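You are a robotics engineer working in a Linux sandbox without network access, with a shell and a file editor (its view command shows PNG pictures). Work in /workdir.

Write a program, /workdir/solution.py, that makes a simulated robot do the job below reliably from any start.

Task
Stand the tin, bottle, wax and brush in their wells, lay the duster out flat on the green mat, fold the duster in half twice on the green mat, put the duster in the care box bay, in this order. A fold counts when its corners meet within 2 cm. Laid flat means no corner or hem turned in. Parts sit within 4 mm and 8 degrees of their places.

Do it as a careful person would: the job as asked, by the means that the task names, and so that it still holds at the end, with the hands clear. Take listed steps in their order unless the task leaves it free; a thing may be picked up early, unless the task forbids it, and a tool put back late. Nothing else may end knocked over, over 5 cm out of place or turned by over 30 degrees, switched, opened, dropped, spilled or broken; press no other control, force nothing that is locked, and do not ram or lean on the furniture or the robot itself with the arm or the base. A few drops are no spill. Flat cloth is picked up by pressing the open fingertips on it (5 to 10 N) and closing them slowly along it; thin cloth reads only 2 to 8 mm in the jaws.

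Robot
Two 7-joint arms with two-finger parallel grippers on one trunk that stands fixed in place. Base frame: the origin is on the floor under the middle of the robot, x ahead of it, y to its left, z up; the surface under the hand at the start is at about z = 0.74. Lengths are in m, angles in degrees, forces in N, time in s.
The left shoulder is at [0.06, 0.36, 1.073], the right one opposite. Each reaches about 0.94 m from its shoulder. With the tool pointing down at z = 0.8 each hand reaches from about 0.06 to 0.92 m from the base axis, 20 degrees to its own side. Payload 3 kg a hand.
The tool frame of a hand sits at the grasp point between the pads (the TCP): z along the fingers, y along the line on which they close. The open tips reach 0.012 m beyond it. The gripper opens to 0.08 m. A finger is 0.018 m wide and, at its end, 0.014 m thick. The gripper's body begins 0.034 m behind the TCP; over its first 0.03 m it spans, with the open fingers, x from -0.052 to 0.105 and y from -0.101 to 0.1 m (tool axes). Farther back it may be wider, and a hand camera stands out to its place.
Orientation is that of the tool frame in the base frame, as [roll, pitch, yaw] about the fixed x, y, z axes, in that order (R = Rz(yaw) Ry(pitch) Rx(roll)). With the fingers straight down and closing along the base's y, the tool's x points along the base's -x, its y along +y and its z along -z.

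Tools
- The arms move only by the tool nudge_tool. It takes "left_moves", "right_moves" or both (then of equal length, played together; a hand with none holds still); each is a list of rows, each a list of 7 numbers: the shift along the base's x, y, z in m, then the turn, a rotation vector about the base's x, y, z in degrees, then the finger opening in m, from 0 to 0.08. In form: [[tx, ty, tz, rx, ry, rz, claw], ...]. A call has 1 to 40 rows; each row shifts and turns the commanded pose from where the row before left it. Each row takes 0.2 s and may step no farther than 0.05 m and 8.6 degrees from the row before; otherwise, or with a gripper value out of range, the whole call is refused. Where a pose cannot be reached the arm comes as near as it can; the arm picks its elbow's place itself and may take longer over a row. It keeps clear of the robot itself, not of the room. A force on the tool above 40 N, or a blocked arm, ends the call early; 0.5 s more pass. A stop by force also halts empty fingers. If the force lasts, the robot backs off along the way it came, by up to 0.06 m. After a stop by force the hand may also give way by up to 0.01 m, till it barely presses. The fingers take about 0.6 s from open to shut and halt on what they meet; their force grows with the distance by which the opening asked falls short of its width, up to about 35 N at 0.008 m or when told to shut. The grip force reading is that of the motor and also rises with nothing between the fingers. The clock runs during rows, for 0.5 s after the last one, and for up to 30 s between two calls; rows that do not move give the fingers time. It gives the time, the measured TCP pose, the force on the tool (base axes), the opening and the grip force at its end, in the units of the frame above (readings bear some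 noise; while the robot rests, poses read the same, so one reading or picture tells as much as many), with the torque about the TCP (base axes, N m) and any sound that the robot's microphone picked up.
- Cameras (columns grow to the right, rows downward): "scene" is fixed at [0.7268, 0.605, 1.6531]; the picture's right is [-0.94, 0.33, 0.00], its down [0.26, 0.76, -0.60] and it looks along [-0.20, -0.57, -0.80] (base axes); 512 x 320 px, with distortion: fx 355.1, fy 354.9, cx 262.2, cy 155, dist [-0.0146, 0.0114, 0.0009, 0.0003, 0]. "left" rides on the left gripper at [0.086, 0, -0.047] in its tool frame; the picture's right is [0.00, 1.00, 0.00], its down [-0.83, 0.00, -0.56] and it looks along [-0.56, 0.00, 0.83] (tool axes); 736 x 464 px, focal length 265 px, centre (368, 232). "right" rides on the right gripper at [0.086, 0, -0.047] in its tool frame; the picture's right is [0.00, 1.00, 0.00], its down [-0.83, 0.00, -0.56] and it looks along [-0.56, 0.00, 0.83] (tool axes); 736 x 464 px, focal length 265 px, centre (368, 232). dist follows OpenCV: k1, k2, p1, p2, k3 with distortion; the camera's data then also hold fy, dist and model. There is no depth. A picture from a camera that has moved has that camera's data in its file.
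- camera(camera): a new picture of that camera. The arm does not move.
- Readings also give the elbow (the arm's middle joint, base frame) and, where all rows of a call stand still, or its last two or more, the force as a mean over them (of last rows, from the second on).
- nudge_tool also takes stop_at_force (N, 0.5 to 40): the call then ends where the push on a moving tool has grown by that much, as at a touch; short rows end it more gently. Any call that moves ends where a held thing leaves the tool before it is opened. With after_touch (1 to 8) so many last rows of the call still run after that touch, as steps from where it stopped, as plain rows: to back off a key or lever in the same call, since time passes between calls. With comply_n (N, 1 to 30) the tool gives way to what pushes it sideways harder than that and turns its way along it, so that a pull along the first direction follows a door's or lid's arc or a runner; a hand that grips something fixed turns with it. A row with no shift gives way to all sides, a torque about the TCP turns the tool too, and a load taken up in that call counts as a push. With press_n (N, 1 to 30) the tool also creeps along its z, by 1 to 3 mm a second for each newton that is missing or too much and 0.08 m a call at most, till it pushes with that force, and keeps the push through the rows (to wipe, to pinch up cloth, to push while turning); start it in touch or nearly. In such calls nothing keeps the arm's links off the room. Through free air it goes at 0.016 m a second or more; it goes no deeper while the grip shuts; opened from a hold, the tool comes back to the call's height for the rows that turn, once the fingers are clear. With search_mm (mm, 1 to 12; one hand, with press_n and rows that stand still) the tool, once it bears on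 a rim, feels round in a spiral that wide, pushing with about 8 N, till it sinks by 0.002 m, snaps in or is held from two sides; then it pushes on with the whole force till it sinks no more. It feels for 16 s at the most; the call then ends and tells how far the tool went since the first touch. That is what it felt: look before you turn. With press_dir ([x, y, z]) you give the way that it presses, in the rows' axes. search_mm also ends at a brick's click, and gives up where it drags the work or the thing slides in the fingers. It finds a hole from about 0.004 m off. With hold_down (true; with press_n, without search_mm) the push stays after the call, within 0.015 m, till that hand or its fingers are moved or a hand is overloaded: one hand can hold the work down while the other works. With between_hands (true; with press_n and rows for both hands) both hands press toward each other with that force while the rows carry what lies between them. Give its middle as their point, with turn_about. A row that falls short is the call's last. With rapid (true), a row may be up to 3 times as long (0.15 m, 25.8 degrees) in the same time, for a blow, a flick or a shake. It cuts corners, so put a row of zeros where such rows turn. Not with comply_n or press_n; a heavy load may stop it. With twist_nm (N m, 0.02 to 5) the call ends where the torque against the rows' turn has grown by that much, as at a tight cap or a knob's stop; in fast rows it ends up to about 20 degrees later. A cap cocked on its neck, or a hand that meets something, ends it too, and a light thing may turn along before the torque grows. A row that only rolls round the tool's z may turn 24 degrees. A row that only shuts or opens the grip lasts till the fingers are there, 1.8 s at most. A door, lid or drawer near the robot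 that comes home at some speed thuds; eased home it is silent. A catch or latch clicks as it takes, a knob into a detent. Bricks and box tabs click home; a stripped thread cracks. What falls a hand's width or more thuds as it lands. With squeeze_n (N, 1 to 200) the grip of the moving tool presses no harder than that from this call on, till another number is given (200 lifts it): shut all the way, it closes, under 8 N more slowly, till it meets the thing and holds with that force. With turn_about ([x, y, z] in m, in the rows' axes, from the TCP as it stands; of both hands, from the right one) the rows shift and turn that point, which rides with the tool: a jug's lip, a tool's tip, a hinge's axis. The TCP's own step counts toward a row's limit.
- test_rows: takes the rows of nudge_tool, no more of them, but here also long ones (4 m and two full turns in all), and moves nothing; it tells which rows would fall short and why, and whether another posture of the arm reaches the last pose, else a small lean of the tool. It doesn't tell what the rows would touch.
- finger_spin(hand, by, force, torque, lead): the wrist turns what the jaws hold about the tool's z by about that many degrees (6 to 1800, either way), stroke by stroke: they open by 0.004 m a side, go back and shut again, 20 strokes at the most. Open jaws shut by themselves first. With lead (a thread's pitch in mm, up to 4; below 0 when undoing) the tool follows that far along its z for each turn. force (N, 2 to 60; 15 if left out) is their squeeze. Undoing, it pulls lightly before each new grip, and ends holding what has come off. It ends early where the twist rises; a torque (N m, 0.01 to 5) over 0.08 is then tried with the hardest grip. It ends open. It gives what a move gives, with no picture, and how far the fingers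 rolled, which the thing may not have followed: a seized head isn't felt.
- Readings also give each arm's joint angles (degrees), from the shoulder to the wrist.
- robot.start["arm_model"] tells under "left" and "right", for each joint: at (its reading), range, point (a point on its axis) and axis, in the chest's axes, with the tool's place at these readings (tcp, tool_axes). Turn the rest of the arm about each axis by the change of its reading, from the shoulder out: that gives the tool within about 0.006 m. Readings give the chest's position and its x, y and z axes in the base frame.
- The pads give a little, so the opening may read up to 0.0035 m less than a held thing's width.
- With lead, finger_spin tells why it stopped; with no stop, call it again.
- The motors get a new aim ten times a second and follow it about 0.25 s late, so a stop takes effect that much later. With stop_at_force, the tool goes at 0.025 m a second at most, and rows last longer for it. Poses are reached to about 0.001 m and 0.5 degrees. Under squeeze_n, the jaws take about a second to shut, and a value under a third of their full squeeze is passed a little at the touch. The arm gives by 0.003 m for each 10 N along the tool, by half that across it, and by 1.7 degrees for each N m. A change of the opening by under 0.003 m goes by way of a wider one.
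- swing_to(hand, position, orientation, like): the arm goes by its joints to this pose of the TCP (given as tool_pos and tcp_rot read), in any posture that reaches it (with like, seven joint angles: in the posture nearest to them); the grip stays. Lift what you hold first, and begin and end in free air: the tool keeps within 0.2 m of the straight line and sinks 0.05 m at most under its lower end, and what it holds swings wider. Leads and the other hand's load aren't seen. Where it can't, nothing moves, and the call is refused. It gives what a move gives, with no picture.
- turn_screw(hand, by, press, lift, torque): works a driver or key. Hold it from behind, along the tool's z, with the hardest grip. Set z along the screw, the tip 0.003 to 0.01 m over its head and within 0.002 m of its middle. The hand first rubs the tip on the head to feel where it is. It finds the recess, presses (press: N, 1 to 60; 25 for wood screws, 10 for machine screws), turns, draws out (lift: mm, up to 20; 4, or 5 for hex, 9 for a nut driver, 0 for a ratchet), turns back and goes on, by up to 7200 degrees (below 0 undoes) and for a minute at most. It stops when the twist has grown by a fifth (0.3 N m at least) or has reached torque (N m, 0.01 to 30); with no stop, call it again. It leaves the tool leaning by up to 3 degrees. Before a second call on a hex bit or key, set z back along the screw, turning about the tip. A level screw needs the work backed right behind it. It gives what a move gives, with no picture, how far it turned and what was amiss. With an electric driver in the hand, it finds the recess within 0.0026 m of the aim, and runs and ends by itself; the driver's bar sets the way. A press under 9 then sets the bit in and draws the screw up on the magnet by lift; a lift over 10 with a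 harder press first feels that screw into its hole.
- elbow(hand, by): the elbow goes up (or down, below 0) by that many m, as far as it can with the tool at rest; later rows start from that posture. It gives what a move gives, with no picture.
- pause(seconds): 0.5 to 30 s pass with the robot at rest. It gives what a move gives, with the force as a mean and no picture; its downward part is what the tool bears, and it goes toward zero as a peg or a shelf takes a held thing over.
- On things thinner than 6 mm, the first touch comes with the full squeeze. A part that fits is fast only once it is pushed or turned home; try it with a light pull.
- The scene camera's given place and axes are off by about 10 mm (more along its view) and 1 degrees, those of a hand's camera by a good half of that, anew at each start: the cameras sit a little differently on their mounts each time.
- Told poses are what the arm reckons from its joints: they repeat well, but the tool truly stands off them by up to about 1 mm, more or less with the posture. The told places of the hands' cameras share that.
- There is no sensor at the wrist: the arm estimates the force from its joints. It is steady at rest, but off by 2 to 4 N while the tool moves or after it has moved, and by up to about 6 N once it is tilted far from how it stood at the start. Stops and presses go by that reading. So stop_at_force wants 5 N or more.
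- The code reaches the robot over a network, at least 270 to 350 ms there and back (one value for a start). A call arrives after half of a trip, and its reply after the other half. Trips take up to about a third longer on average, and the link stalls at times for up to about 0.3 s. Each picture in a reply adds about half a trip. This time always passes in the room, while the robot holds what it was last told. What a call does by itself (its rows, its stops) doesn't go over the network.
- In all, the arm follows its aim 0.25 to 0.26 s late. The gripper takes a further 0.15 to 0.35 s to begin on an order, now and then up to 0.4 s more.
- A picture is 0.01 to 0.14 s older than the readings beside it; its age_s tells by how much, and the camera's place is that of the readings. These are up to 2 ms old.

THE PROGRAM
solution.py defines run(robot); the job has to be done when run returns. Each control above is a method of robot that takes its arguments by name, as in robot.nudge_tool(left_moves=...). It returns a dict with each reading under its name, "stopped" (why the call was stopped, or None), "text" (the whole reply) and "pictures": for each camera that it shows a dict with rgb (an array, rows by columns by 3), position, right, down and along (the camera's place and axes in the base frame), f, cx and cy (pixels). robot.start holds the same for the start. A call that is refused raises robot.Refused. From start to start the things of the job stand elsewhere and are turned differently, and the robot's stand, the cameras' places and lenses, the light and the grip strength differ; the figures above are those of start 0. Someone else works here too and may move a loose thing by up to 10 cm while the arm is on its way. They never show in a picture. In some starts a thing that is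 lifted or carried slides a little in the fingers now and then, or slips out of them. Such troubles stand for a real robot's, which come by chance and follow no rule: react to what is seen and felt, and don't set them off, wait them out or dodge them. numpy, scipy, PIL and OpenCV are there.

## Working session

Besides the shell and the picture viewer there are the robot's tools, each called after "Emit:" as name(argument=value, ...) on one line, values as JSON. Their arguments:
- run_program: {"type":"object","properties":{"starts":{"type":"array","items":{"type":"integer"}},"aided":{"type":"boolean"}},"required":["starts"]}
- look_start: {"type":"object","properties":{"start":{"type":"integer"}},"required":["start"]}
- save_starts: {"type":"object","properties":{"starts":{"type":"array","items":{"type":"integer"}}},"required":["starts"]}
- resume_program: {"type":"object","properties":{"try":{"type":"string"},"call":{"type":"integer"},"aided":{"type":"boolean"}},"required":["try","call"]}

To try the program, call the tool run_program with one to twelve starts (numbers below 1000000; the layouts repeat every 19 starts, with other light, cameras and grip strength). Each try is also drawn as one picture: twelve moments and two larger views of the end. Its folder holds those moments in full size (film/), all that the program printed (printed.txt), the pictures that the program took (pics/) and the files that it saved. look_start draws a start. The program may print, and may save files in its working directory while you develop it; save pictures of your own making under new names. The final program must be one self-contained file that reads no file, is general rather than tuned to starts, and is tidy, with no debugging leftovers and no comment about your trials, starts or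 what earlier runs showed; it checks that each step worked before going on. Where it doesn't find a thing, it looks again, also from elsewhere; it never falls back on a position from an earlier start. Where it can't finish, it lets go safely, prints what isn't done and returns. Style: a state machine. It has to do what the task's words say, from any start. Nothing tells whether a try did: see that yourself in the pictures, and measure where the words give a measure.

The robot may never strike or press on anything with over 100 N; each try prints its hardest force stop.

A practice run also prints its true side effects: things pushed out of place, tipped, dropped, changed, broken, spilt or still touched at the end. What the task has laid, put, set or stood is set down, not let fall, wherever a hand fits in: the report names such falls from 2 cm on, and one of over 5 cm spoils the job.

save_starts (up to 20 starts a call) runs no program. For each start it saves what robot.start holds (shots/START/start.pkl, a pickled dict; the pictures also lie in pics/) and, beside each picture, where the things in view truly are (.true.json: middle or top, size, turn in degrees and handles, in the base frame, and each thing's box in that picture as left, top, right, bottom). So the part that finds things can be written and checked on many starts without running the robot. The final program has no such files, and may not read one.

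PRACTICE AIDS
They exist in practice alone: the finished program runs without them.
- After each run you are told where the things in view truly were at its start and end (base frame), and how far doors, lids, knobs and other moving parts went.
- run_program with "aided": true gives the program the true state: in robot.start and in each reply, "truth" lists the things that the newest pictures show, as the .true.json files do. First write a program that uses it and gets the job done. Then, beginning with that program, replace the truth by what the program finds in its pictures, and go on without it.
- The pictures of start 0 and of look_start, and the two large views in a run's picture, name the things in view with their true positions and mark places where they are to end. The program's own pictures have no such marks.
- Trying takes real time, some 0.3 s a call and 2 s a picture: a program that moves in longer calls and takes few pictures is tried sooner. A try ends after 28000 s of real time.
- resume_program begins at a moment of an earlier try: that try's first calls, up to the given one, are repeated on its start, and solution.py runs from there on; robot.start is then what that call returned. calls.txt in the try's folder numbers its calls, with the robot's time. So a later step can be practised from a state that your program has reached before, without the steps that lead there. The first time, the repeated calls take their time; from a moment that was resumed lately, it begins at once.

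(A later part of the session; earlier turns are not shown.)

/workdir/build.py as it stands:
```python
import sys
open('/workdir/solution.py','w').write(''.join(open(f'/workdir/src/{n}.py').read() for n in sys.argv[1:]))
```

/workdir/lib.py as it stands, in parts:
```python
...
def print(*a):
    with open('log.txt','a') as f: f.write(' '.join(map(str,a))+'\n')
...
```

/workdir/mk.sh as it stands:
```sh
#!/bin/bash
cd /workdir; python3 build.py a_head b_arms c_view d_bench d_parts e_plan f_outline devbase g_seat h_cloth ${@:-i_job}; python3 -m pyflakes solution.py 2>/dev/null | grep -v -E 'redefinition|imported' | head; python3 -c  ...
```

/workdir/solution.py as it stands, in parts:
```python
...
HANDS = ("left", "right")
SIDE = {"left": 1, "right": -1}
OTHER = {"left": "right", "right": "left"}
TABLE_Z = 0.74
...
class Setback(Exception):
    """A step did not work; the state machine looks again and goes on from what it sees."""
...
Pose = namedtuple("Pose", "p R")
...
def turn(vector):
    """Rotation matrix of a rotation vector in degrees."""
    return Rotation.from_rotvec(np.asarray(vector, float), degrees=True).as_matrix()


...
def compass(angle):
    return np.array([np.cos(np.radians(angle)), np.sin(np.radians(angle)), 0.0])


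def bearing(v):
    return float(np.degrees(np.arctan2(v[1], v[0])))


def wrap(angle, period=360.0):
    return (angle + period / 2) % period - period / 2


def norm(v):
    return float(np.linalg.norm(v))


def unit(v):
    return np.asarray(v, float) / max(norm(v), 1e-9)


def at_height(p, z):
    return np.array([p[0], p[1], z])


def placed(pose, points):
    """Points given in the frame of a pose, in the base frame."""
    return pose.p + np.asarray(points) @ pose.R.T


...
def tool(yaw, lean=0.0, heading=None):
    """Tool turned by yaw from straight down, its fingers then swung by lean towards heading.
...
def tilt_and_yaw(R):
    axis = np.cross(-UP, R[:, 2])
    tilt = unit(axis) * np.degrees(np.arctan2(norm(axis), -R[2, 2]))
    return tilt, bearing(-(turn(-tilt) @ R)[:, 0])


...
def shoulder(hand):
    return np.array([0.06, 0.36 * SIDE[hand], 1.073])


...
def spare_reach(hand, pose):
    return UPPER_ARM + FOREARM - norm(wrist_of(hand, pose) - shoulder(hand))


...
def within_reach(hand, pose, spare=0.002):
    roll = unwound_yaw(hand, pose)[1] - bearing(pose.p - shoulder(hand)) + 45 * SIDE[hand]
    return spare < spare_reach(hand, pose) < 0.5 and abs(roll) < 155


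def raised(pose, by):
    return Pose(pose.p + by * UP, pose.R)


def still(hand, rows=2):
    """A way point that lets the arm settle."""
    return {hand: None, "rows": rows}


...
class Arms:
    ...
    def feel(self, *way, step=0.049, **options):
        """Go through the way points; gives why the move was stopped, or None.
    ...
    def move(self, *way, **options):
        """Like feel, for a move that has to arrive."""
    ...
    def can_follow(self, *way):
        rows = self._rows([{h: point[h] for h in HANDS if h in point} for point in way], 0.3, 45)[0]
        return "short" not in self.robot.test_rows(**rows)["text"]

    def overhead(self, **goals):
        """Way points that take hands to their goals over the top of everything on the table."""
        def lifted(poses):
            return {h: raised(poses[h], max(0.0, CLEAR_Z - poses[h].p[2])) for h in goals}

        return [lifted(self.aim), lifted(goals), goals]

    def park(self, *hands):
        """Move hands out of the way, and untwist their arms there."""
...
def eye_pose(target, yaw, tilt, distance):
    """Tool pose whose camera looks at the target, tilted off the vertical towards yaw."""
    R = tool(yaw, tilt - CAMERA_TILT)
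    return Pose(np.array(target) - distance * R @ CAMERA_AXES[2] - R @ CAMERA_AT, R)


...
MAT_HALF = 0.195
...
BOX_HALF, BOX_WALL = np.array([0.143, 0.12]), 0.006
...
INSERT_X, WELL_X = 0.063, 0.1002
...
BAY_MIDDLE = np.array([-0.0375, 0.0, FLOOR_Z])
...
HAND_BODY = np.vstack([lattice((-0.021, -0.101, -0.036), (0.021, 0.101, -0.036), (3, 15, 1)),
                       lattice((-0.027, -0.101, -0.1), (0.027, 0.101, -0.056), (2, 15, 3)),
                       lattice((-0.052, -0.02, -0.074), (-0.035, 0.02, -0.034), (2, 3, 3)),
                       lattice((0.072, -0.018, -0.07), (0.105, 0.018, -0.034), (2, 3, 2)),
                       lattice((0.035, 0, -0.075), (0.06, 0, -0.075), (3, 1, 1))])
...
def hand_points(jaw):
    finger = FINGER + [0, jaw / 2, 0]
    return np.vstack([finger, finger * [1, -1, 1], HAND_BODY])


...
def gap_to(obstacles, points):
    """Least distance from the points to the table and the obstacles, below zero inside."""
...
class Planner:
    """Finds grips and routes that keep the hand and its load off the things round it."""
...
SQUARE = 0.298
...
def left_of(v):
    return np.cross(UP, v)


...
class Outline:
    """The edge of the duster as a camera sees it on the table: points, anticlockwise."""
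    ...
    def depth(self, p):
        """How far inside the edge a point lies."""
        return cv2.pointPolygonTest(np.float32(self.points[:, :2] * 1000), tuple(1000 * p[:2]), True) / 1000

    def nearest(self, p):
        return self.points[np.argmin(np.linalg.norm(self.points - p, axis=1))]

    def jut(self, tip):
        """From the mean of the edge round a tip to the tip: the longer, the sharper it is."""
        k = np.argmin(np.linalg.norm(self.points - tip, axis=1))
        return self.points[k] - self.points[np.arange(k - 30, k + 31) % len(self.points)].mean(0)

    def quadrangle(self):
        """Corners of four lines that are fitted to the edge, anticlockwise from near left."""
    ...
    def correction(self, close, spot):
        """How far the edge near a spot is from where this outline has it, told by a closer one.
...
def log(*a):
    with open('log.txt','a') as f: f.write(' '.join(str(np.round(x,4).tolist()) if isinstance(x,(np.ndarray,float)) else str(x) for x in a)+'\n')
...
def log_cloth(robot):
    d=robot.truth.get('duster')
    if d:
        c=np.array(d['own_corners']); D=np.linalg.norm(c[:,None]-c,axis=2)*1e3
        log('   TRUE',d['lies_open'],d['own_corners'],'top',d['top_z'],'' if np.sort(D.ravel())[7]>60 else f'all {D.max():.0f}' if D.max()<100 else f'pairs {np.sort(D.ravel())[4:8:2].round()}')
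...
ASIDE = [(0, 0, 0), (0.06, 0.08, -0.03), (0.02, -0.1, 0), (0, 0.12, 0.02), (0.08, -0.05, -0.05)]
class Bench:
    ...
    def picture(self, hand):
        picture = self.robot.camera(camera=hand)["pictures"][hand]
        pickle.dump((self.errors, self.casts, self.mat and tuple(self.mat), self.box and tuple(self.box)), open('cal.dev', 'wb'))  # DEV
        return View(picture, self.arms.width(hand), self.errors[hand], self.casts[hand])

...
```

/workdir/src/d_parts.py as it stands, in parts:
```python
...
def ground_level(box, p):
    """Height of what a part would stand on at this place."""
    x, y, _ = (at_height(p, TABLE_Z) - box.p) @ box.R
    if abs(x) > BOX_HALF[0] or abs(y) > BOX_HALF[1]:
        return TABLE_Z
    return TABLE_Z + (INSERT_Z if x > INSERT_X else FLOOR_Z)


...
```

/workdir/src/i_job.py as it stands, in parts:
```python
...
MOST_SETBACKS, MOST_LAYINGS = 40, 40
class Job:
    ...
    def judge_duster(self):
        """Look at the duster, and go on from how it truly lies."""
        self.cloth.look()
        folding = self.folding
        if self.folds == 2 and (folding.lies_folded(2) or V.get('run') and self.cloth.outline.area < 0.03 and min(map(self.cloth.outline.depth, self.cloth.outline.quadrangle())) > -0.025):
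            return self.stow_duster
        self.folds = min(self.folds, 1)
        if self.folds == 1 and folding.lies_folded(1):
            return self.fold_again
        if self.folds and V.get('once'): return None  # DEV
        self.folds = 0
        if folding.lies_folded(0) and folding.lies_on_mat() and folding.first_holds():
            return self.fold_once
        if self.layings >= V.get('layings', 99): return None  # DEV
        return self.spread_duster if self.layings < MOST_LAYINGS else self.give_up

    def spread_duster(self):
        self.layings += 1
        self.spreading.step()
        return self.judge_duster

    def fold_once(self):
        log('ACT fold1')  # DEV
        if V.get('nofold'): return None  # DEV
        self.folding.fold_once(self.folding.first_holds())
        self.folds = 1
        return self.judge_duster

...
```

View /workdir/v/m.png

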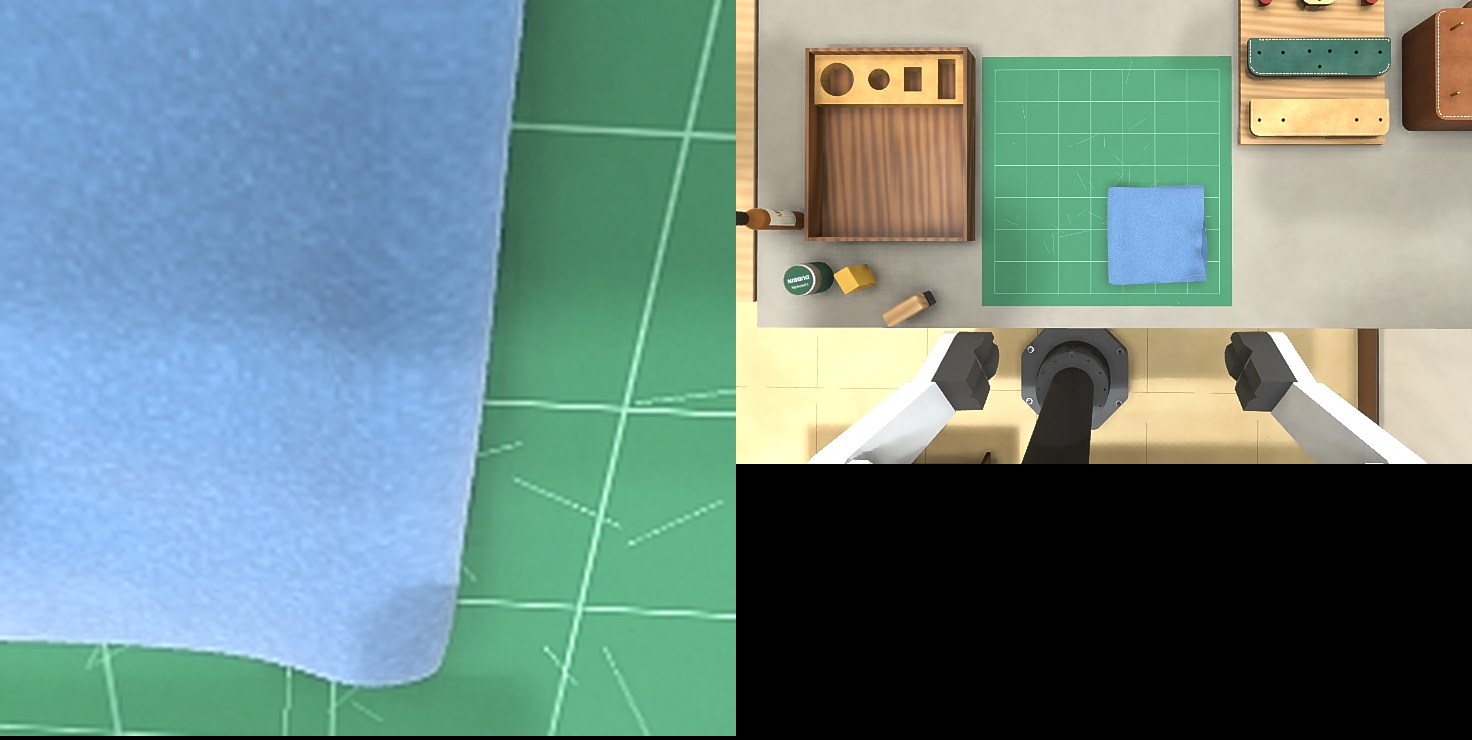

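```bash
cd /workdir; cp src/h_cloth.py src/old_h_cloth5.py; grep -n 'def ground_level' -A10 src/d_parts.py; cat > src/h_cloth.py <<'E'


# ------------------------------------------------------------------ holding the duster

# How to pinch: the opening, the TCP's way in from the edge, the layers under the fingers, and the
# least width which tells that they are all held.  A scoop leans so that its outer finger runs on
# the mat, and slides inwards by `anchor` half openings so that its inner one pins the layers.
Bite = namedtuple("Bite", "jaw inset layers least lean anchor", defaults=(0, 0))
Hold = namedtuple("Hold", "pose bite slide", defaults=(np.zeros(3),))
EMPTY = 0.0008
TIP_BITE = Bite(0.045, 0.022, 2, EMPTY)
HEM_BITE = Bite(0.04, 0.012, 1, EMPTY)
MIDDLE_BITE = Bite(0.042, 0.0, 1, 0.0015)
END_SCOOP = Bite(0.04, 0.013, 2, 0.00265, 2.5, 1.2)
SPINE_SCOOP = Bite(0.05, 0.017, 4, 0.00265, 4.5, 1.1)
LEAST_SPAN = 0.17
LAY_Z = TABLE_Z + 0.03
V = {}  # DEV


def edge_hold(p, outward, prefer, bite):
    """The hold whose jaws close across an edge at p, with its yaw nearest to the one given."""
    R = turn(bite.lean * left_of(outward)) @ tool(prefer + wrap(bearing(outward) + 90 - prefer, 180))
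    return Hold(Pose(p - bite.inset * outward, R), bite, -bite.anchor * bite.jaw / 2 * outward)


def yaw_of(pose):
    return tilt_and_yaw(pose.R)[1]


def on_tiptoe(pose, jaw, z):
    """The pose, raised or lowered until the lowest point of the hand is at this height."""
    return raised(pose, z - placed(pose, hand_points(jaw))[:, 2].min())


def abreast(middle, z, heading, span):
    """A way point for both hands side by side, with their jaws closing along the heading."""
    return {h: (at_height(middle + SIDE[h] * span / 2 * compass(heading + 90), z), heading - 90 * SIDE[h])
            for h in HANDS}


class Cloth:
    """Sees the duster, pinches it up, carries it and lets it go."""

    def __init__(self, bench):
        self.bench, self.arms = bench, bench.arms
        self.outline = None
        self.holds = {}
        self.missed = []

    def on_mat(self, x, y, z=TABLE_Z):
        """A point given from the middle of the mat, along its edges as seen from the robot."""
        return at_height(placed(self.bench.mat, (x, y, 0)), z)

    def obstacles(self):
        return Planner(self.bench.box, self.bench.parts, None).obstacles(None)

    def look(self, spot=None):
        """Take the duster's outline from straight above."""
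        spot = self.on_mat(-0.08, 0) if spot is None else spot
        for aside in (*ASIDE, (0, 0.35, 0), (0, -0.25, 0)):
            hand = "left" if (spot + aside)[1] > max(0.0, self.bench.mat.p[1] + 0.2) else "right"
            view = self.bench.look(hand, eye_pose(spot + aside, 180, 0, 0.42))
            try:
                self.outline = Outline(view, spot + aside)
            except Setback:
                continue
            log('outline', self.outline.area / SQUARE ** 2, self.outline.whole, [(np.round(c.p[:2], 3).tolist(), round(c.angle), np.round(c.runs, 2).tolist(), round(c.blunt * 1000)) for c in self.outline.corners()]); log_cloth(self.bench.robot)  # DEV
            if self.outline.whole:
                return
            spot = at_height(self.outline.middle - [0.09, 0, 0], TABLE_Z)
        raise Setback("the duster is not wholly in sight")

    def reaching(self, hand, p, yaw):
        """The pose with the least lean at which the hand gets to a point."""
        heading, obstacles = bearing(p - shoulder(hand)), self.obstacles()
        for lean, swerve in itertools.product(sorted(range(-30, 61, 3), key=abs), (0, 15, -15, 30, -30)):
            pose = Pose(p, tool(yaw, lean, heading + swerve))
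            if (within_reach(hand, pose, 0.005) and spare_reach(hand, pose) < 0.45
                    and gap_to(obstacles, placed(pose, HAND_BODY)) > 0.008):
                return pose
        raise Setback("the way for the duster is out of reach")

    def posed(self, way):
        """The way points with a pose wherever they give a hand only a point and a yaw."""
        return [{h: goal if isinstance(goal, Pose) else self.reaching(h, *goal) for h, goal in point.items()}
                for point in way]

    def touching(self, hold):
        """The pose of a hold when the fingertips are just over the cloth."""
        ground = ground_level(self.bench.box, hold.pose.p)
        return on_tiptoe(hold.pose, hold.bite.jaw, ground + 0.002 + 0.0008 * hold.bite.layers)

    def workable(self, holds, way_on=lambda poses: []):
        """The holds, leaning about their closing lines no more than reach and room ask; or None.

        Two hands must also be able to go on together along way_on(their poses).
        """
        obstacles, choices = self.obstacles(), {h: [] for h in holds}
        for (hand, hold), lean in itertools.product(holds.items(), (0, 9, -9, 18, -18, 27, -27)):
            hold = hold._replace(pose=Pose(hold.pose.p, turn(lean * hold.pose.R[:, 1]) @ hold.pose.R))
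            low = self.touching(hold)
            if within_reach(hand, low, 0.005) and gap_to(obstacles, placed(low, hand_points(hold.bite.jaw))) > 0.002:
                choices[hand].append((lean ** 2, hold, low))
        tests = 0
        for choice in sorted(itertools.product(*choices.values()), key=lambda c: sum(cost for cost, _, _ in c)):
            poses = {h: low for h, (_, _, low) in zip(holds, choice)}
            if len(holds) == 2:
                if cdist(*map(arm_balls, poses, poses.values())).min() < LEAST_SPAN - 0.005 or tests == 3:
                    continue
                tests += 1
                if not self.arms.can_follow(*self.arms.overhead(**poses), *self.posed(way_on(poses))):
                    continue
            return {h: hold for h, (_, hold, _) in zip(holds, choice)}

    def misses_at(self, p):
        return sum(norm((p - spot)[:2]) < 0.035 for spot in self.missed)

    def pinch(self, holds):
        """Press open fingertips on the cloth and close them slowly, after a last look at it.

        Fingers that straddle a narrow tip stay just clear of the bare mat instead.
        """
        arms, earlier = self.arms, self.missed
        self.missed = earlier + [hold.pose.p for hold in holds.values()]
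        arms.park(*[h for h in HANDS if h not in holds])
        above = {h: Pose(at_height(hold.pose.p, 0.84), hold.pose.R) for h, hold in holds.items()}
        arms.move(*arms.overhead(**above), *[still(h) for h in holds])
        low, pressing = {}, []
        for hand, hold in holds.items():
            close = Outline(self.bench.picture(hand), hold.pose.p, 0.1)
            shift = self.outline.correction(close, hold.pose.p)
            low[hand] = Pose(self.touching(hold).p + shift, hold.pose.R)
            tips = placed(hold.pose, [(0, s * (hold.bite.jaw / 2 + 0.005), 0) for s in (1, -1)])
            log('shift', hand, shift * 1000, [round(self.outline.depth(p) * 1000) for p in tips], 'lean', round(norm(tilt_and_yaw(hold.pose.R)[0])))  # DEV
            if max(map(self.outline.depth, tips)) > 0.008:
                pressing.append(hand)
        arms.move({**{h: at_height(low[h].p, 0.82) for h in holds},
                   **{h + "_jaw": holds[h].bite.jaw for h in holds}, "rows": 2},
                  {h: raised(low[h], 0.012) for h in holds}, {**low, "step": 0.004}, step=0.02)
        self.holds = holds
        self.close([h for h in holds if h not in pressing], -0.0015)
        self.close(pressing, 0, press_n=8)
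        log('pinched', [arms.width(h) * 1000 for h in holds], pressing); log_cloth(self.bench.robot)  # DEV
        if all(arms.width(h) > hold.bite.least for h, hold in holds.items()):
            arms.feel({h: raised(arms.aim[h], 0.02) for h in holds}, *[still(h) for h in holds], step=0.01)
        log('lifted', [arms.width(h) * 1000 for h in holds])  # DEV
        missed = [hold.pose.p for h, hold in holds.items() if arms.width(h) <= hold.bite.least]
        self.missed = earlier + missed if missed else []
        if missed:
            raise Setback("the fingers did not take up the cloth")

    def close(self, hands, settle, **options):
        """Shut jaws at an even pace: the rows creep, so that none of them waits for the fingers."""
        if hands:
            start = {h: raised(self.arms.aim[h], settle) for h in hands}
            count = int(min(self.holds[h].bite.jaw for h in hands) / 0.004)
            self.arms.move({**start, "rows": 3}, *[
                {**{h: placed(start[h], (0.0003 * (k % 2), 0, 0)) + k / count * self.holds[h].slide for h in hands},
                 **{h + "_jaw": (1 - k / count) * self.holds[h].bite.jaw for h in hands}}
                for k in range(1, count + 1)], {**dict.fromkeys(hands), "rows": 4}, **options)

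    def carry(self, way, step):
        """Take the cloth through way points, and check that it is still held."""
        arms = self.arms
        arms.move(*self.posed(way), step=step)
        arms.aim.update({h: arms.pose(h) for h in self.holds})
        if min(map(arms.width, self.holds)) < EMPTY:
            raise Setback("the duster has slipped out of the jaws")

    def let_go(self, ahead=None):
        """Open the jaws; with a way ahead, stroke the hem that they held out flat."""
        arms, holds = self.arms, self.holds
        arms.move({**{h + "_jaw": 0.025 for h in holds}, "rows": 4})
        self.holds = {}
        if ahead is not None:
            arms.feel(*[{h: self.skimming(h, arms.aim[h].p + s * ahead) for h in holds}
                        for s in (0, HEM_BITE.jaw)], step=0.015)
        arms.move({h: raised(arms.aim[h], 0.08) for h in holds}, step=0.025)

    def skimming(self, hand, p):
        """The pose in which the hand passes as low over the cloth as it can."""
        try:
            pose = self.reaching(hand, at_height(p, LAY_Z), yaw_of(self.arms.aim[hand]))
        except Setback:
            pose = self.arms.aim[hand]
        return on_tiptoe(pose, 0.025, TABLE_Z + 0.004)

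    def put_down(self):
        """Lay whatever the hands still hold of the duster down, and open them."""
        arms = self.arms
        holding = [h for h in self.holds if arms.width(h) > EMPTY]
        if holding and arms.aim[holding[-1]].p[2] > 0.85:
            hand = holding[-1]
            arms.move({OTHER[hand] + "_jaw": 0.04, "rows": 4})
            self.holds = {hand: self.holds[hand]}
            arms.park(OTHER[hand])
            self.draw_out()
        elif self.holds:
            arms.feel({h: at_height(arms.aim[h].p, min(LAY_Z, arms.aim[h].p[2] + 0.003)) for h in self.holds},
                      step=0.01, stop_at_force=10)
            self.let_go()

    def draw_out(self):
        """Hang the duster from the one hand that holds it, and draw it out across the mat."""
        (hand,) = self.holds
        now, yaw = self.arms.aim[hand], -90 * SIDE[hand]
        line = np.clip(0.57 - self.bench.mat.p[0], -0.08, 0.0)
        start = self.on_mat(line, 0.2, 1.16)
        end = self.on_mat(line - 0.03, -0.22 if hand == "right" else 0.0, LAY_Z)
        self.carry([{hand: (at_height(now.p, max(0.9, now.p[2])), yaw_of(now))},
                    {hand: (at_height((now.p + start) / 2, 1.17), yaw)}, {hand: (start, yaw)}], 0.045)
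        self.carry([{hand: (start + s * (end - start), yaw)} for s in np.linspace(0, 1, 6)[1:]], 0.035)
        self.let_go()


# ------------------------------------------------------------------ laying the duster out

# A way to lift the duster by both hands; `aside` is how far left of them its middle will hang.
Lift = namedtuple("Lift", "worth holds is_hem aside")
HANGING = SQUARE - 0.03


class Spreading:
    """Opens the duster by hanging it between both hands, at last by the two ends of one hem."""

    def __init__(self, cloth):
        self.cloth, self.arms = cloth, cloth.arms
        self.last_held = None

    def choose(self):
        """The most promising lift that the hands can make, or None."""
        cloth = self.cloth
        for lift in sorted((*self.hem_lifts(), *self.tip_lifts()), key=lambda lift: -lift.worth):
            left, right = (lift.holds[h].pose.p for h in HANDS)
            if (abs(wrap(bearing(left - right) - 90)) < 80 and norm(left - right) > LEAST_SPAN - 0.01
                    and max(map(cloth.misses_at, (left, right))) < 3):
                holds = cloth.workable(lift.holds, lambda poses: self.rise(lift, poses))
                if holds:
                    return lift._replace(holds=holds)

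    def step(self):
        cloth, outline = self.cloth, self.cloth.outline
        self.arms.park("left")
        lift = self.choose()
        if lift:
            log('ACT', 'hem' if lift.is_hem else 'tip', *[h.pose.p[:2] for h in lift.holds.values()], round(lift.worth, 3))  # DEV
            return self.lay_by_two(lift)
        tips = sorted(outline.tips(), key=lambda p: 0.1 * cloth.misses_at(p) - norm(p - outline.middle))
        for hand, p, flip in itertools.product(("right", "left"), tips, (1, -1)):
            holds = cloth.workable({hand: self.tip_hold(p, unit(outline.jut(p)), flip)})
            if holds:
                log('ACT drag', p[:2])  # DEV
                cloth.pinch(holds)
                self.last_held = None
                return cloth.draw_out()
        raise Setback("the duster is out of reach")

    def tip_hold(self, p, outward, flip=1):
        """The hold whose jaws close across a tip of the duster; deeper where one has failed."""
        inset = TIP_BITE.inset + 0.012 * self.cloth.misses_at(p - TIP_BITE.inset * outward)
        return Hold(Pose(p - inset * outward, tool(bearing(-flip * outward))), TIP_BITE)

    def hem_hold(self, hand, p, outward):
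        """The hold whose jaws close across a hem; deeper where one has failed."""
        more = 0.008 * self.cloth.misses_at(p)
        bite = HEM_BITE._replace(jaw=HEM_BITE.jaw + more, inset=HEM_BITE.inset + more)
        return edge_hold(p, outward, -90 * SIDE[hand], bite)

    def is_last_fold(self, *points):
        """Whether points lie along the line that the duster last hung from, doubled."""
        return self.last_held is not None and self.cloth.outline.area < 0.8 * SQUARE ** 2 and (
            cdist(points, np.linspace(*self.last_held, 20)).min(1).max() < 0.07)

    def hem_lifts(self):
        """Lifts by two points of a long stretch of hem that starts at a square corner."""
        outline, best = self.cloth.outline, V.get('margin', 0.045)
        for corner in filter(is_square, outline.corners()):
            for arm, run, side in zip(corner.arms, corner.runs, (1, -1)):
                along = unit(outline.nearest(corner.p + min(run, SQUARE) * arm) - corner.p)
                outward = -side * left_of(along)
                if run > SQUARE + 0.02 or self.is_last_fold(corner.p, corner.p + run * along):
                    continue
                for first, last in itertools.product({best, 0.016}, min(run, SQUARE) - np.arange(0.016, 0.12, 0.0145)):
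                    ends = [corner.p + first * along, outline.nearest(corner.p + last * along)]
                    if last - first > LEAST_SPAN and outline.depth(ends[1] - 0.036 * outward) > 0.003:
                        worth = (0.5 - abs(first - best) - abs(SQUARE - best - last) - 0.04 * outward[0]
                                 - 0.04 * sum(map(self.cloth.misses_at, ends)))
                        ends.sort(key=lambda p: -p[1])
                        yield Lift(worth, {h: self.hem_hold(h, p, outward) for h, p in zip(HANDS, ends)},
                                   True, np.sign(along[1]) * (SQUARE - first - last) / 2)

    def tip_lifts(self):
        """Lifts by two tips of the edge, the more like the ends of one hem the better."""
        outline = self.cloth.outline
        corners = list(filter(is_square, outline.corners()))
        for ends in itertools.combinations(outline.tips(), 2):
            ends = sorted(ends, key=lambda p: -p[1])
            along, span, holds = unit(ends[0] - ends[1]), norm(ends[0] - ends[1]), {}
            if span < LEAST_SPAN + 0.02 or self.is_last_fold(*ends):
                continue
            worth = min(span, 0.25, 0.56 - span)
            for hand, p in zip(HANDS, ends):
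                holds[hand] = self.tip_hold(p, unit(unit(outline.jut(p)) + SIDE[hand] * along))
                worth += 2 * norm(outline.jut(p)) - 0.03 * self.cloth.misses_at(p)
                for corner in corners:
                    k = int(np.argmin([SIDE[hand] * arm @ along for arm in corner.arms]))
                    arm = corner.arms[k]
                    if norm(corner.p - p) < 0.015 and outline.area > 0.33 * SQUARE ** 2 and -SIDE[hand] * arm @ along > 0.8:
                        holds[hand] = self.hem_hold(hand, corner.p + 0.016 * arm, (2 * k - 1) * left_of(arm))
                        worth += 0.03
            yield Lift(worth, holds, False, 0.0)

    def foot(self, lift):
        """Where on the mat the lower end of the hanging duster is to come to rest."""
        mat = self.cloth.bench.mat
        near = np.clip(0.46 - mat.p[0], 0.022 - MAT_HALF - 0.03 * (not lift.is_hem), 0.07 - MAT_HALF)
        return np.array([near, np.clip(norm((mat.p - shoulder("left"))[:2]) - 0.76, 0, 0.02) - lift.aside])

    def rise(self, lift, poses):
        """Way points that lift the duster from these poses until it hangs square to the mat."""
        left, right = (poses[h].p for h in HANDS)
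        middle, heading, span = (left + right) / 2, bearing(left - right) - 90, norm(left - right) - 0.003
        start, ahead = self.cloth.on_mat(*self.foot(lift) - [0.06, 0]), bearing(self.cloth.bench.mat.R[:, 0])
        return [{h: Pose(p, poses[h].R) for h, (p, _) in abreast(middle, 0.82, heading, span).items()}] + [
            abreast(middle + s * (start - middle), min(TABLE_Z + HANGING + 0.055, 0.87 + 0.45 * s),
                    heading + s * (ahead - heading), span) for s in (0.35, 0.6, 0.8, 1)]

    def span(self):
        return norm(self.arms.pose("left").p - self.arms.pose("right").p)

    def pull_taut(self, heading):
        """Draw the hands apart until the duster between them pulls."""
        arms, room = self.arms, (0.38 - self.span()) * compass(heading + 90)
        arms.feel({h: arms.aim[h].p + SIDE[h] * room / 2 for h in HANDS}, step=0.002, stop_at_force=6)
        log('taut', self.span(), bool(arms.reading['stopped']), arms.reading['left_ft_force'], arms.reading['right_ft_force'])  # DEV

    def lay_by_two(self, lift):
        """Hang the duster between both hands and lay it down, moving away from the robot."""
        cloth, arms, ahead = self.cloth, self.arms, bearing(self.cloth.bench.mat.R[:, 0])
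        cloth.pinch(lift.holds)
        cloth.carry(self.rise(lift, {h: arms.pose(h) for h in HANDS}), 0.04)
        (near, aside), span, depth = self.foot(lift), self.span(), HANGING
        if not lift.is_hem:
            self.pull_taut(ahead)
            span = self.span() - 0.006
            depth *= min(1, (SQUARE - 0.025) / span)
            aside = min(aside, 0.155 - span / 2)
        log('hanging', span); log_cloth(cloth.bench.robot)  # DEV
        start = cloth.on_mat(near - 0.06, aside, TABLE_Z + depth + 0.035)
        end = cloth.on_mat(near + depth, aside, LAY_Z)
        cloth.carry([abreast(p, p[2], ahead, span) for p in np.linspace(start, end, 8)], 0.03)
        self.last_held = [arms.aim[h].p for h in HANDS]
        cloth.let_go(compass(ahead) if lift.is_hem else None)


# ------------------------------------------------------------------ folding and stowing the duster

class Folding:
    """Halves the duster from far to near and then from left to right, and takes it to the bay."""

    def __init__(self, cloth):
        self.cloth, self.arms = cloth, cloth.arms

    def lies_folded(self, folds):
        """Whether the outline is that of the duster with so many neat folds."""
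        outline = self.cloth.outline
        ring = outline.quadrangle()
        sides = np.linalg.norm(ring - np.roll(ring, -1, 0), axis=1)
        wanted = SQUARE / np.array([(1, 1), (1, 2), (2, 2)][folds] * 2)
        log('sides', folds, (sides - wanted) * 1000, outline.area / np.prod(wanted[:2]), 'corner gaps', [round(-outline.depth(p) * 1000) for p in ring])  # DEV
        if folds == 0:
            return (abs(sides - wanted).max() < 0.014 and outline.area > 0.945 * SQUARE ** 2
                    and min(map(outline.depth, ring)) > -0.011)
        return abs(sides - wanted).max() < 0.02 and abs(outline.area / np.prod(wanted[:2]) - 1) < 0.12

    def lies_on_mat(self):
        mat = self.cloth.bench.mat
        return abs((self.cloth.outline.points - mat.p) @ mat.R)[:, :2].max() < MAT_HALF

    def lies_in_bay(self):
        box = self.cloth.bench.box
        x, y, _ = ((self.cloth.outline.points - box.p) @ box.R).T
        return x.min() > BOX_WALL - BOX_HALF[0] and x.max() < INSERT_X and abs(y).max() < BOX_HALF[1] - BOX_WALL

    def side_points(self, share):
        """Points on the left and the right edge, this share of the way from the near edge."""
        near_left, near_right, far_right, far_left = self.cloth.outline.quadrangle()
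        return near_left + share * (far_left - near_left), near_right + share * (far_right - near_right)

    def first_holds(self):
        """Holds near both ends of the line that halves the flat duster, or None."""
        left, right = self.side_points(0.5)
        along = unit(left - right)
        return self.cloth.workable({
            h: edge_hold(p - SIDE[h] * V.get('in1', 0.035) * along, left_of(along), -90 * SIDE[h], V.get('bite1', MIDDLE_BITE))
            for h, p in zip(HANDS, (left, right))})

    def fold_once(self, holds):
        """Lift the duster along its middle, and lay the two halves down together."""
        cloth, mat = self.cloth, self.cloth.bench.mat
        cloth.pinch(holds)
        starts = {h: self.arms.pose(h) for h in HANDS}
        span = norm(starts["left"].p - starts["right"].p) - 0.002
        length = (SQUARE - holds["left"].bite.jaw) / 2
        near, top = np.clip(0.45 - mat.p[0], 0.05 - MAT_HALF, 0.08 - MAT_HALF), TABLE_Z + length + 0.04
        cloth.carry([{h: (at_height(pose.p, top), yaw_of(pose)) for h, pose in starts.items()}], 0.025)
        log('hanging', [self.arms.width(h) * 1000 for h in starts]); log_cloth(cloth.bench.robot)  # DEV
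        way = [(near - 0.06, top)] + [(near + length - (length + 0.06) * s, TABLE_Z + 0.018 + length * s ** 0.8)
                                      for s in np.linspace(1, 0, 7)]
        cloth.carry([abreast(cloth.on_mat(x, 0), z, bearing(mat.R[:, 0]), span) for x, z in way], 0.025)
        log('laid'); log_cloth(cloth.bench.robot)  # DEV
        cloth.let_go()

    def scoop(self, p, outward, bite):
        """The hold that takes up all layers of an edge; it leans more where one has failed."""
        return edge_hold(p, outward, 0, bite._replace(lean=bite.lean + 1.5 * min(2, self.cloth.misses_at(p))))

    def fold_again(self):
        """Scoop up both layers of the left end, and take them over to the right one."""
        cloth, arms, bite = self.cloth, self.arms, V.get('bite2', END_SCOOP)
        left, right = self.side_points(V.get('s', 0.44))
        across = unit(right - left)
        cloth.pinch({"right": self.scoop(left, -across, bite)})
        start = placed(arms.pose("right"), (0, 0, 0.012))
        end = right - (bite.inset + bite.jaw / 2 - V.get('bias2', -0.001)) * across - V.get('biasx', 0.003) * left_of(across)

        def tips_at(p, height, lean):
            R = tool(bearing(across) + 90, lean, bearing(across))
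            return {"right": Pose(at_height(p, TABLE_Z + height) - 0.012 * R[:, 2], R)}

        cloth.carry([tips_at(start + (s + (1 - np.cos(np.pi * s)) / 2) / 2 * (end - start),
                             0.004 + 0.01 * s + V.get('arch', 0.05) * np.sin(np.pi * s), np.interp(s, (0, 0.15, 0.5), (0, 5, 25)))
                     for s in np.linspace(0, 1, 12)[1:]], 0.025)
        log('laid', [arms.width('right') * 1000]); log_cloth(cloth.bench.robot)  # DEV
        cloth.holds = {}
        arms.move({**tips_at(end + 0.012 * across, 0.014, 25), "right_jaw": 0.02, "rows": 4})
        arms.move(tips_at(end + 0.06 * across, 0.014, 25), tips_at(end + 0.06 * across, 0.09, 0), step=0.015)

    def stow(self):
        """Scoop the folded duster up at its last fold, and draw it low over the rim into the bay."""
        cloth, box, bite = self.cloth, self.cloth.bench.box, V.get('bite4', SPINE_SCOOP)
        spine, hems = self.side_points(0.45)
        hold, width = self.scoop(spine, unit(spine - hems), bite), norm(spine - hems)
        ahead, yaw, z = box.R[:, 1], bearing(box.R[:, 0]), TABLE_Z + V.get('low', 0.07)
        foot = placed(box, BAY_MIDDLE + [-0.007, -width / 2, 0.02])
        end = foot + (width - bite.inset - bite.jaw / 2 + 0.005) * ahead
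        hand = max(HANDS, key=lambda h: min(spare_reach(h, hold.pose), spare_reach(h, Pose(end, tool(yaw))) + 0.04))
        cloth.pinch({hand: hold})
        cloth.carry([{hand: (p, yaw)} for p in (
            at_height(self.arms.pose(hand).p + 0.04 * ahead, z), at_height(foot + 0.02 * ahead, z),
            at_height(end - 0.025 * ahead, z - 0.01), end)], 0.025)
        log('laid', [self.arms.width(hand) * 1000], hand); log_cloth(cloth.bench.robot)  # DEV
        cloth.let_go()
E
python3 - <<'E'
s=open('/workdir/src/i_job.py').read()
s=s.replace("""        if self.folds == 2 and (folding.lies_folded(2) or V.get('run') and self.cloth.outline.area < 0.03 and min(map(self.cloth.outline.depth, self.cloth.outline.quadrangle())) > -0.025):
""","""        if self.folds == 2 and folding.lies_folded(2):
""")
s=s.replace("""        if folding.lies_folded(0) and folding.lies_on_mat() and folding.first_holds():
            return self.fold_once
""","""        if folding.lies_folded(0) and folding.lies_on_mat():
            return self.fold_once
""")
s=s.replace("""        if self.layings >= V.get('layings', 99): return None  # DEV
        return self.spread_duster if self.layings < MOST_LAYINGS else self.give_up

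    def spread_duster(self):
        self.layings += 1
""","""        return self.spread_duster

    def spread_duster(self):
        if self.layings >= V.get('layings', 99): return None  # DEV
        if self.layings == MOST_LAYINGS:
            return self.give_up
        self.layings += 1
""")
s=s.replace("""        self.folding.fold_once(self.folding.first_holds())
""","""        holds = self.folding.first_holds()
        if holds is None:
            return self.spread_duster
        self.folding.fold_once(holds)
""")
open('/workdir/src/i_job.py','w').write(s)
E
./mk.sh; python3 - <<'E'
import solution as S, numpy as np
a=np.array([0.1,-1,0]);a/=np.linalg.norm(a)
R1=S.turn(25*S.left_of(a))@S.tool(0+S.wrap(S.bearing(-a)+90,180))
R2=S.tool(S.bearing(a)+90,25,S.bearing(a)); print(np.round(R1,3),np.round(R2,3))
E
```

```text
156:def ground_level(box, p):
157-    """Height of what a part would stand on at this place."""
158-    x, y, _ = (at_height(p, TABLE_Z) - box.p) @ box.R
159-    if abs(x) > BOX_HALF[0] or abs(y) > BOX_HALF[1]:
160-        return TABLE_Z
161-    return TABLE_Z + (INSERT_Z if x > INSERT_X else FLOOR_Z)
162-
163-
164-def likely_places(part, views, middle, half):
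165-    """The spots that most look like a small patch of the part's key colour."""
166-    height = 0.045 if part.name == "bottle" else 0.028
[[-0.995 -0.09  -0.042]
 [-0.1    0.902  0.421]
 [-0.     0.423 -0.906]] [[-0.995 -0.09   0.042]
 [-0.1    0.902 -0.421]
 [-0.    -0.423 -0.906]]
```

```bash
cd /workdir; sed -i 's/R = tool(bearing(across) + 90, lean, bearing(across))/R = tool(bearing(across) + 90, lean, bearing(-across))/' src/h_cloth.py; ./mk.sh; cat > variants.txt <<'E'
{'all':dict(skip=1,layings=6,setbacks=5,once=1), 10:dict(skip=0), 14:dict(skip=0), 16:dict(skip=0), 6:dict(skip=0), 18:dict(skip=0)}
E
```

```text
(no output)
```

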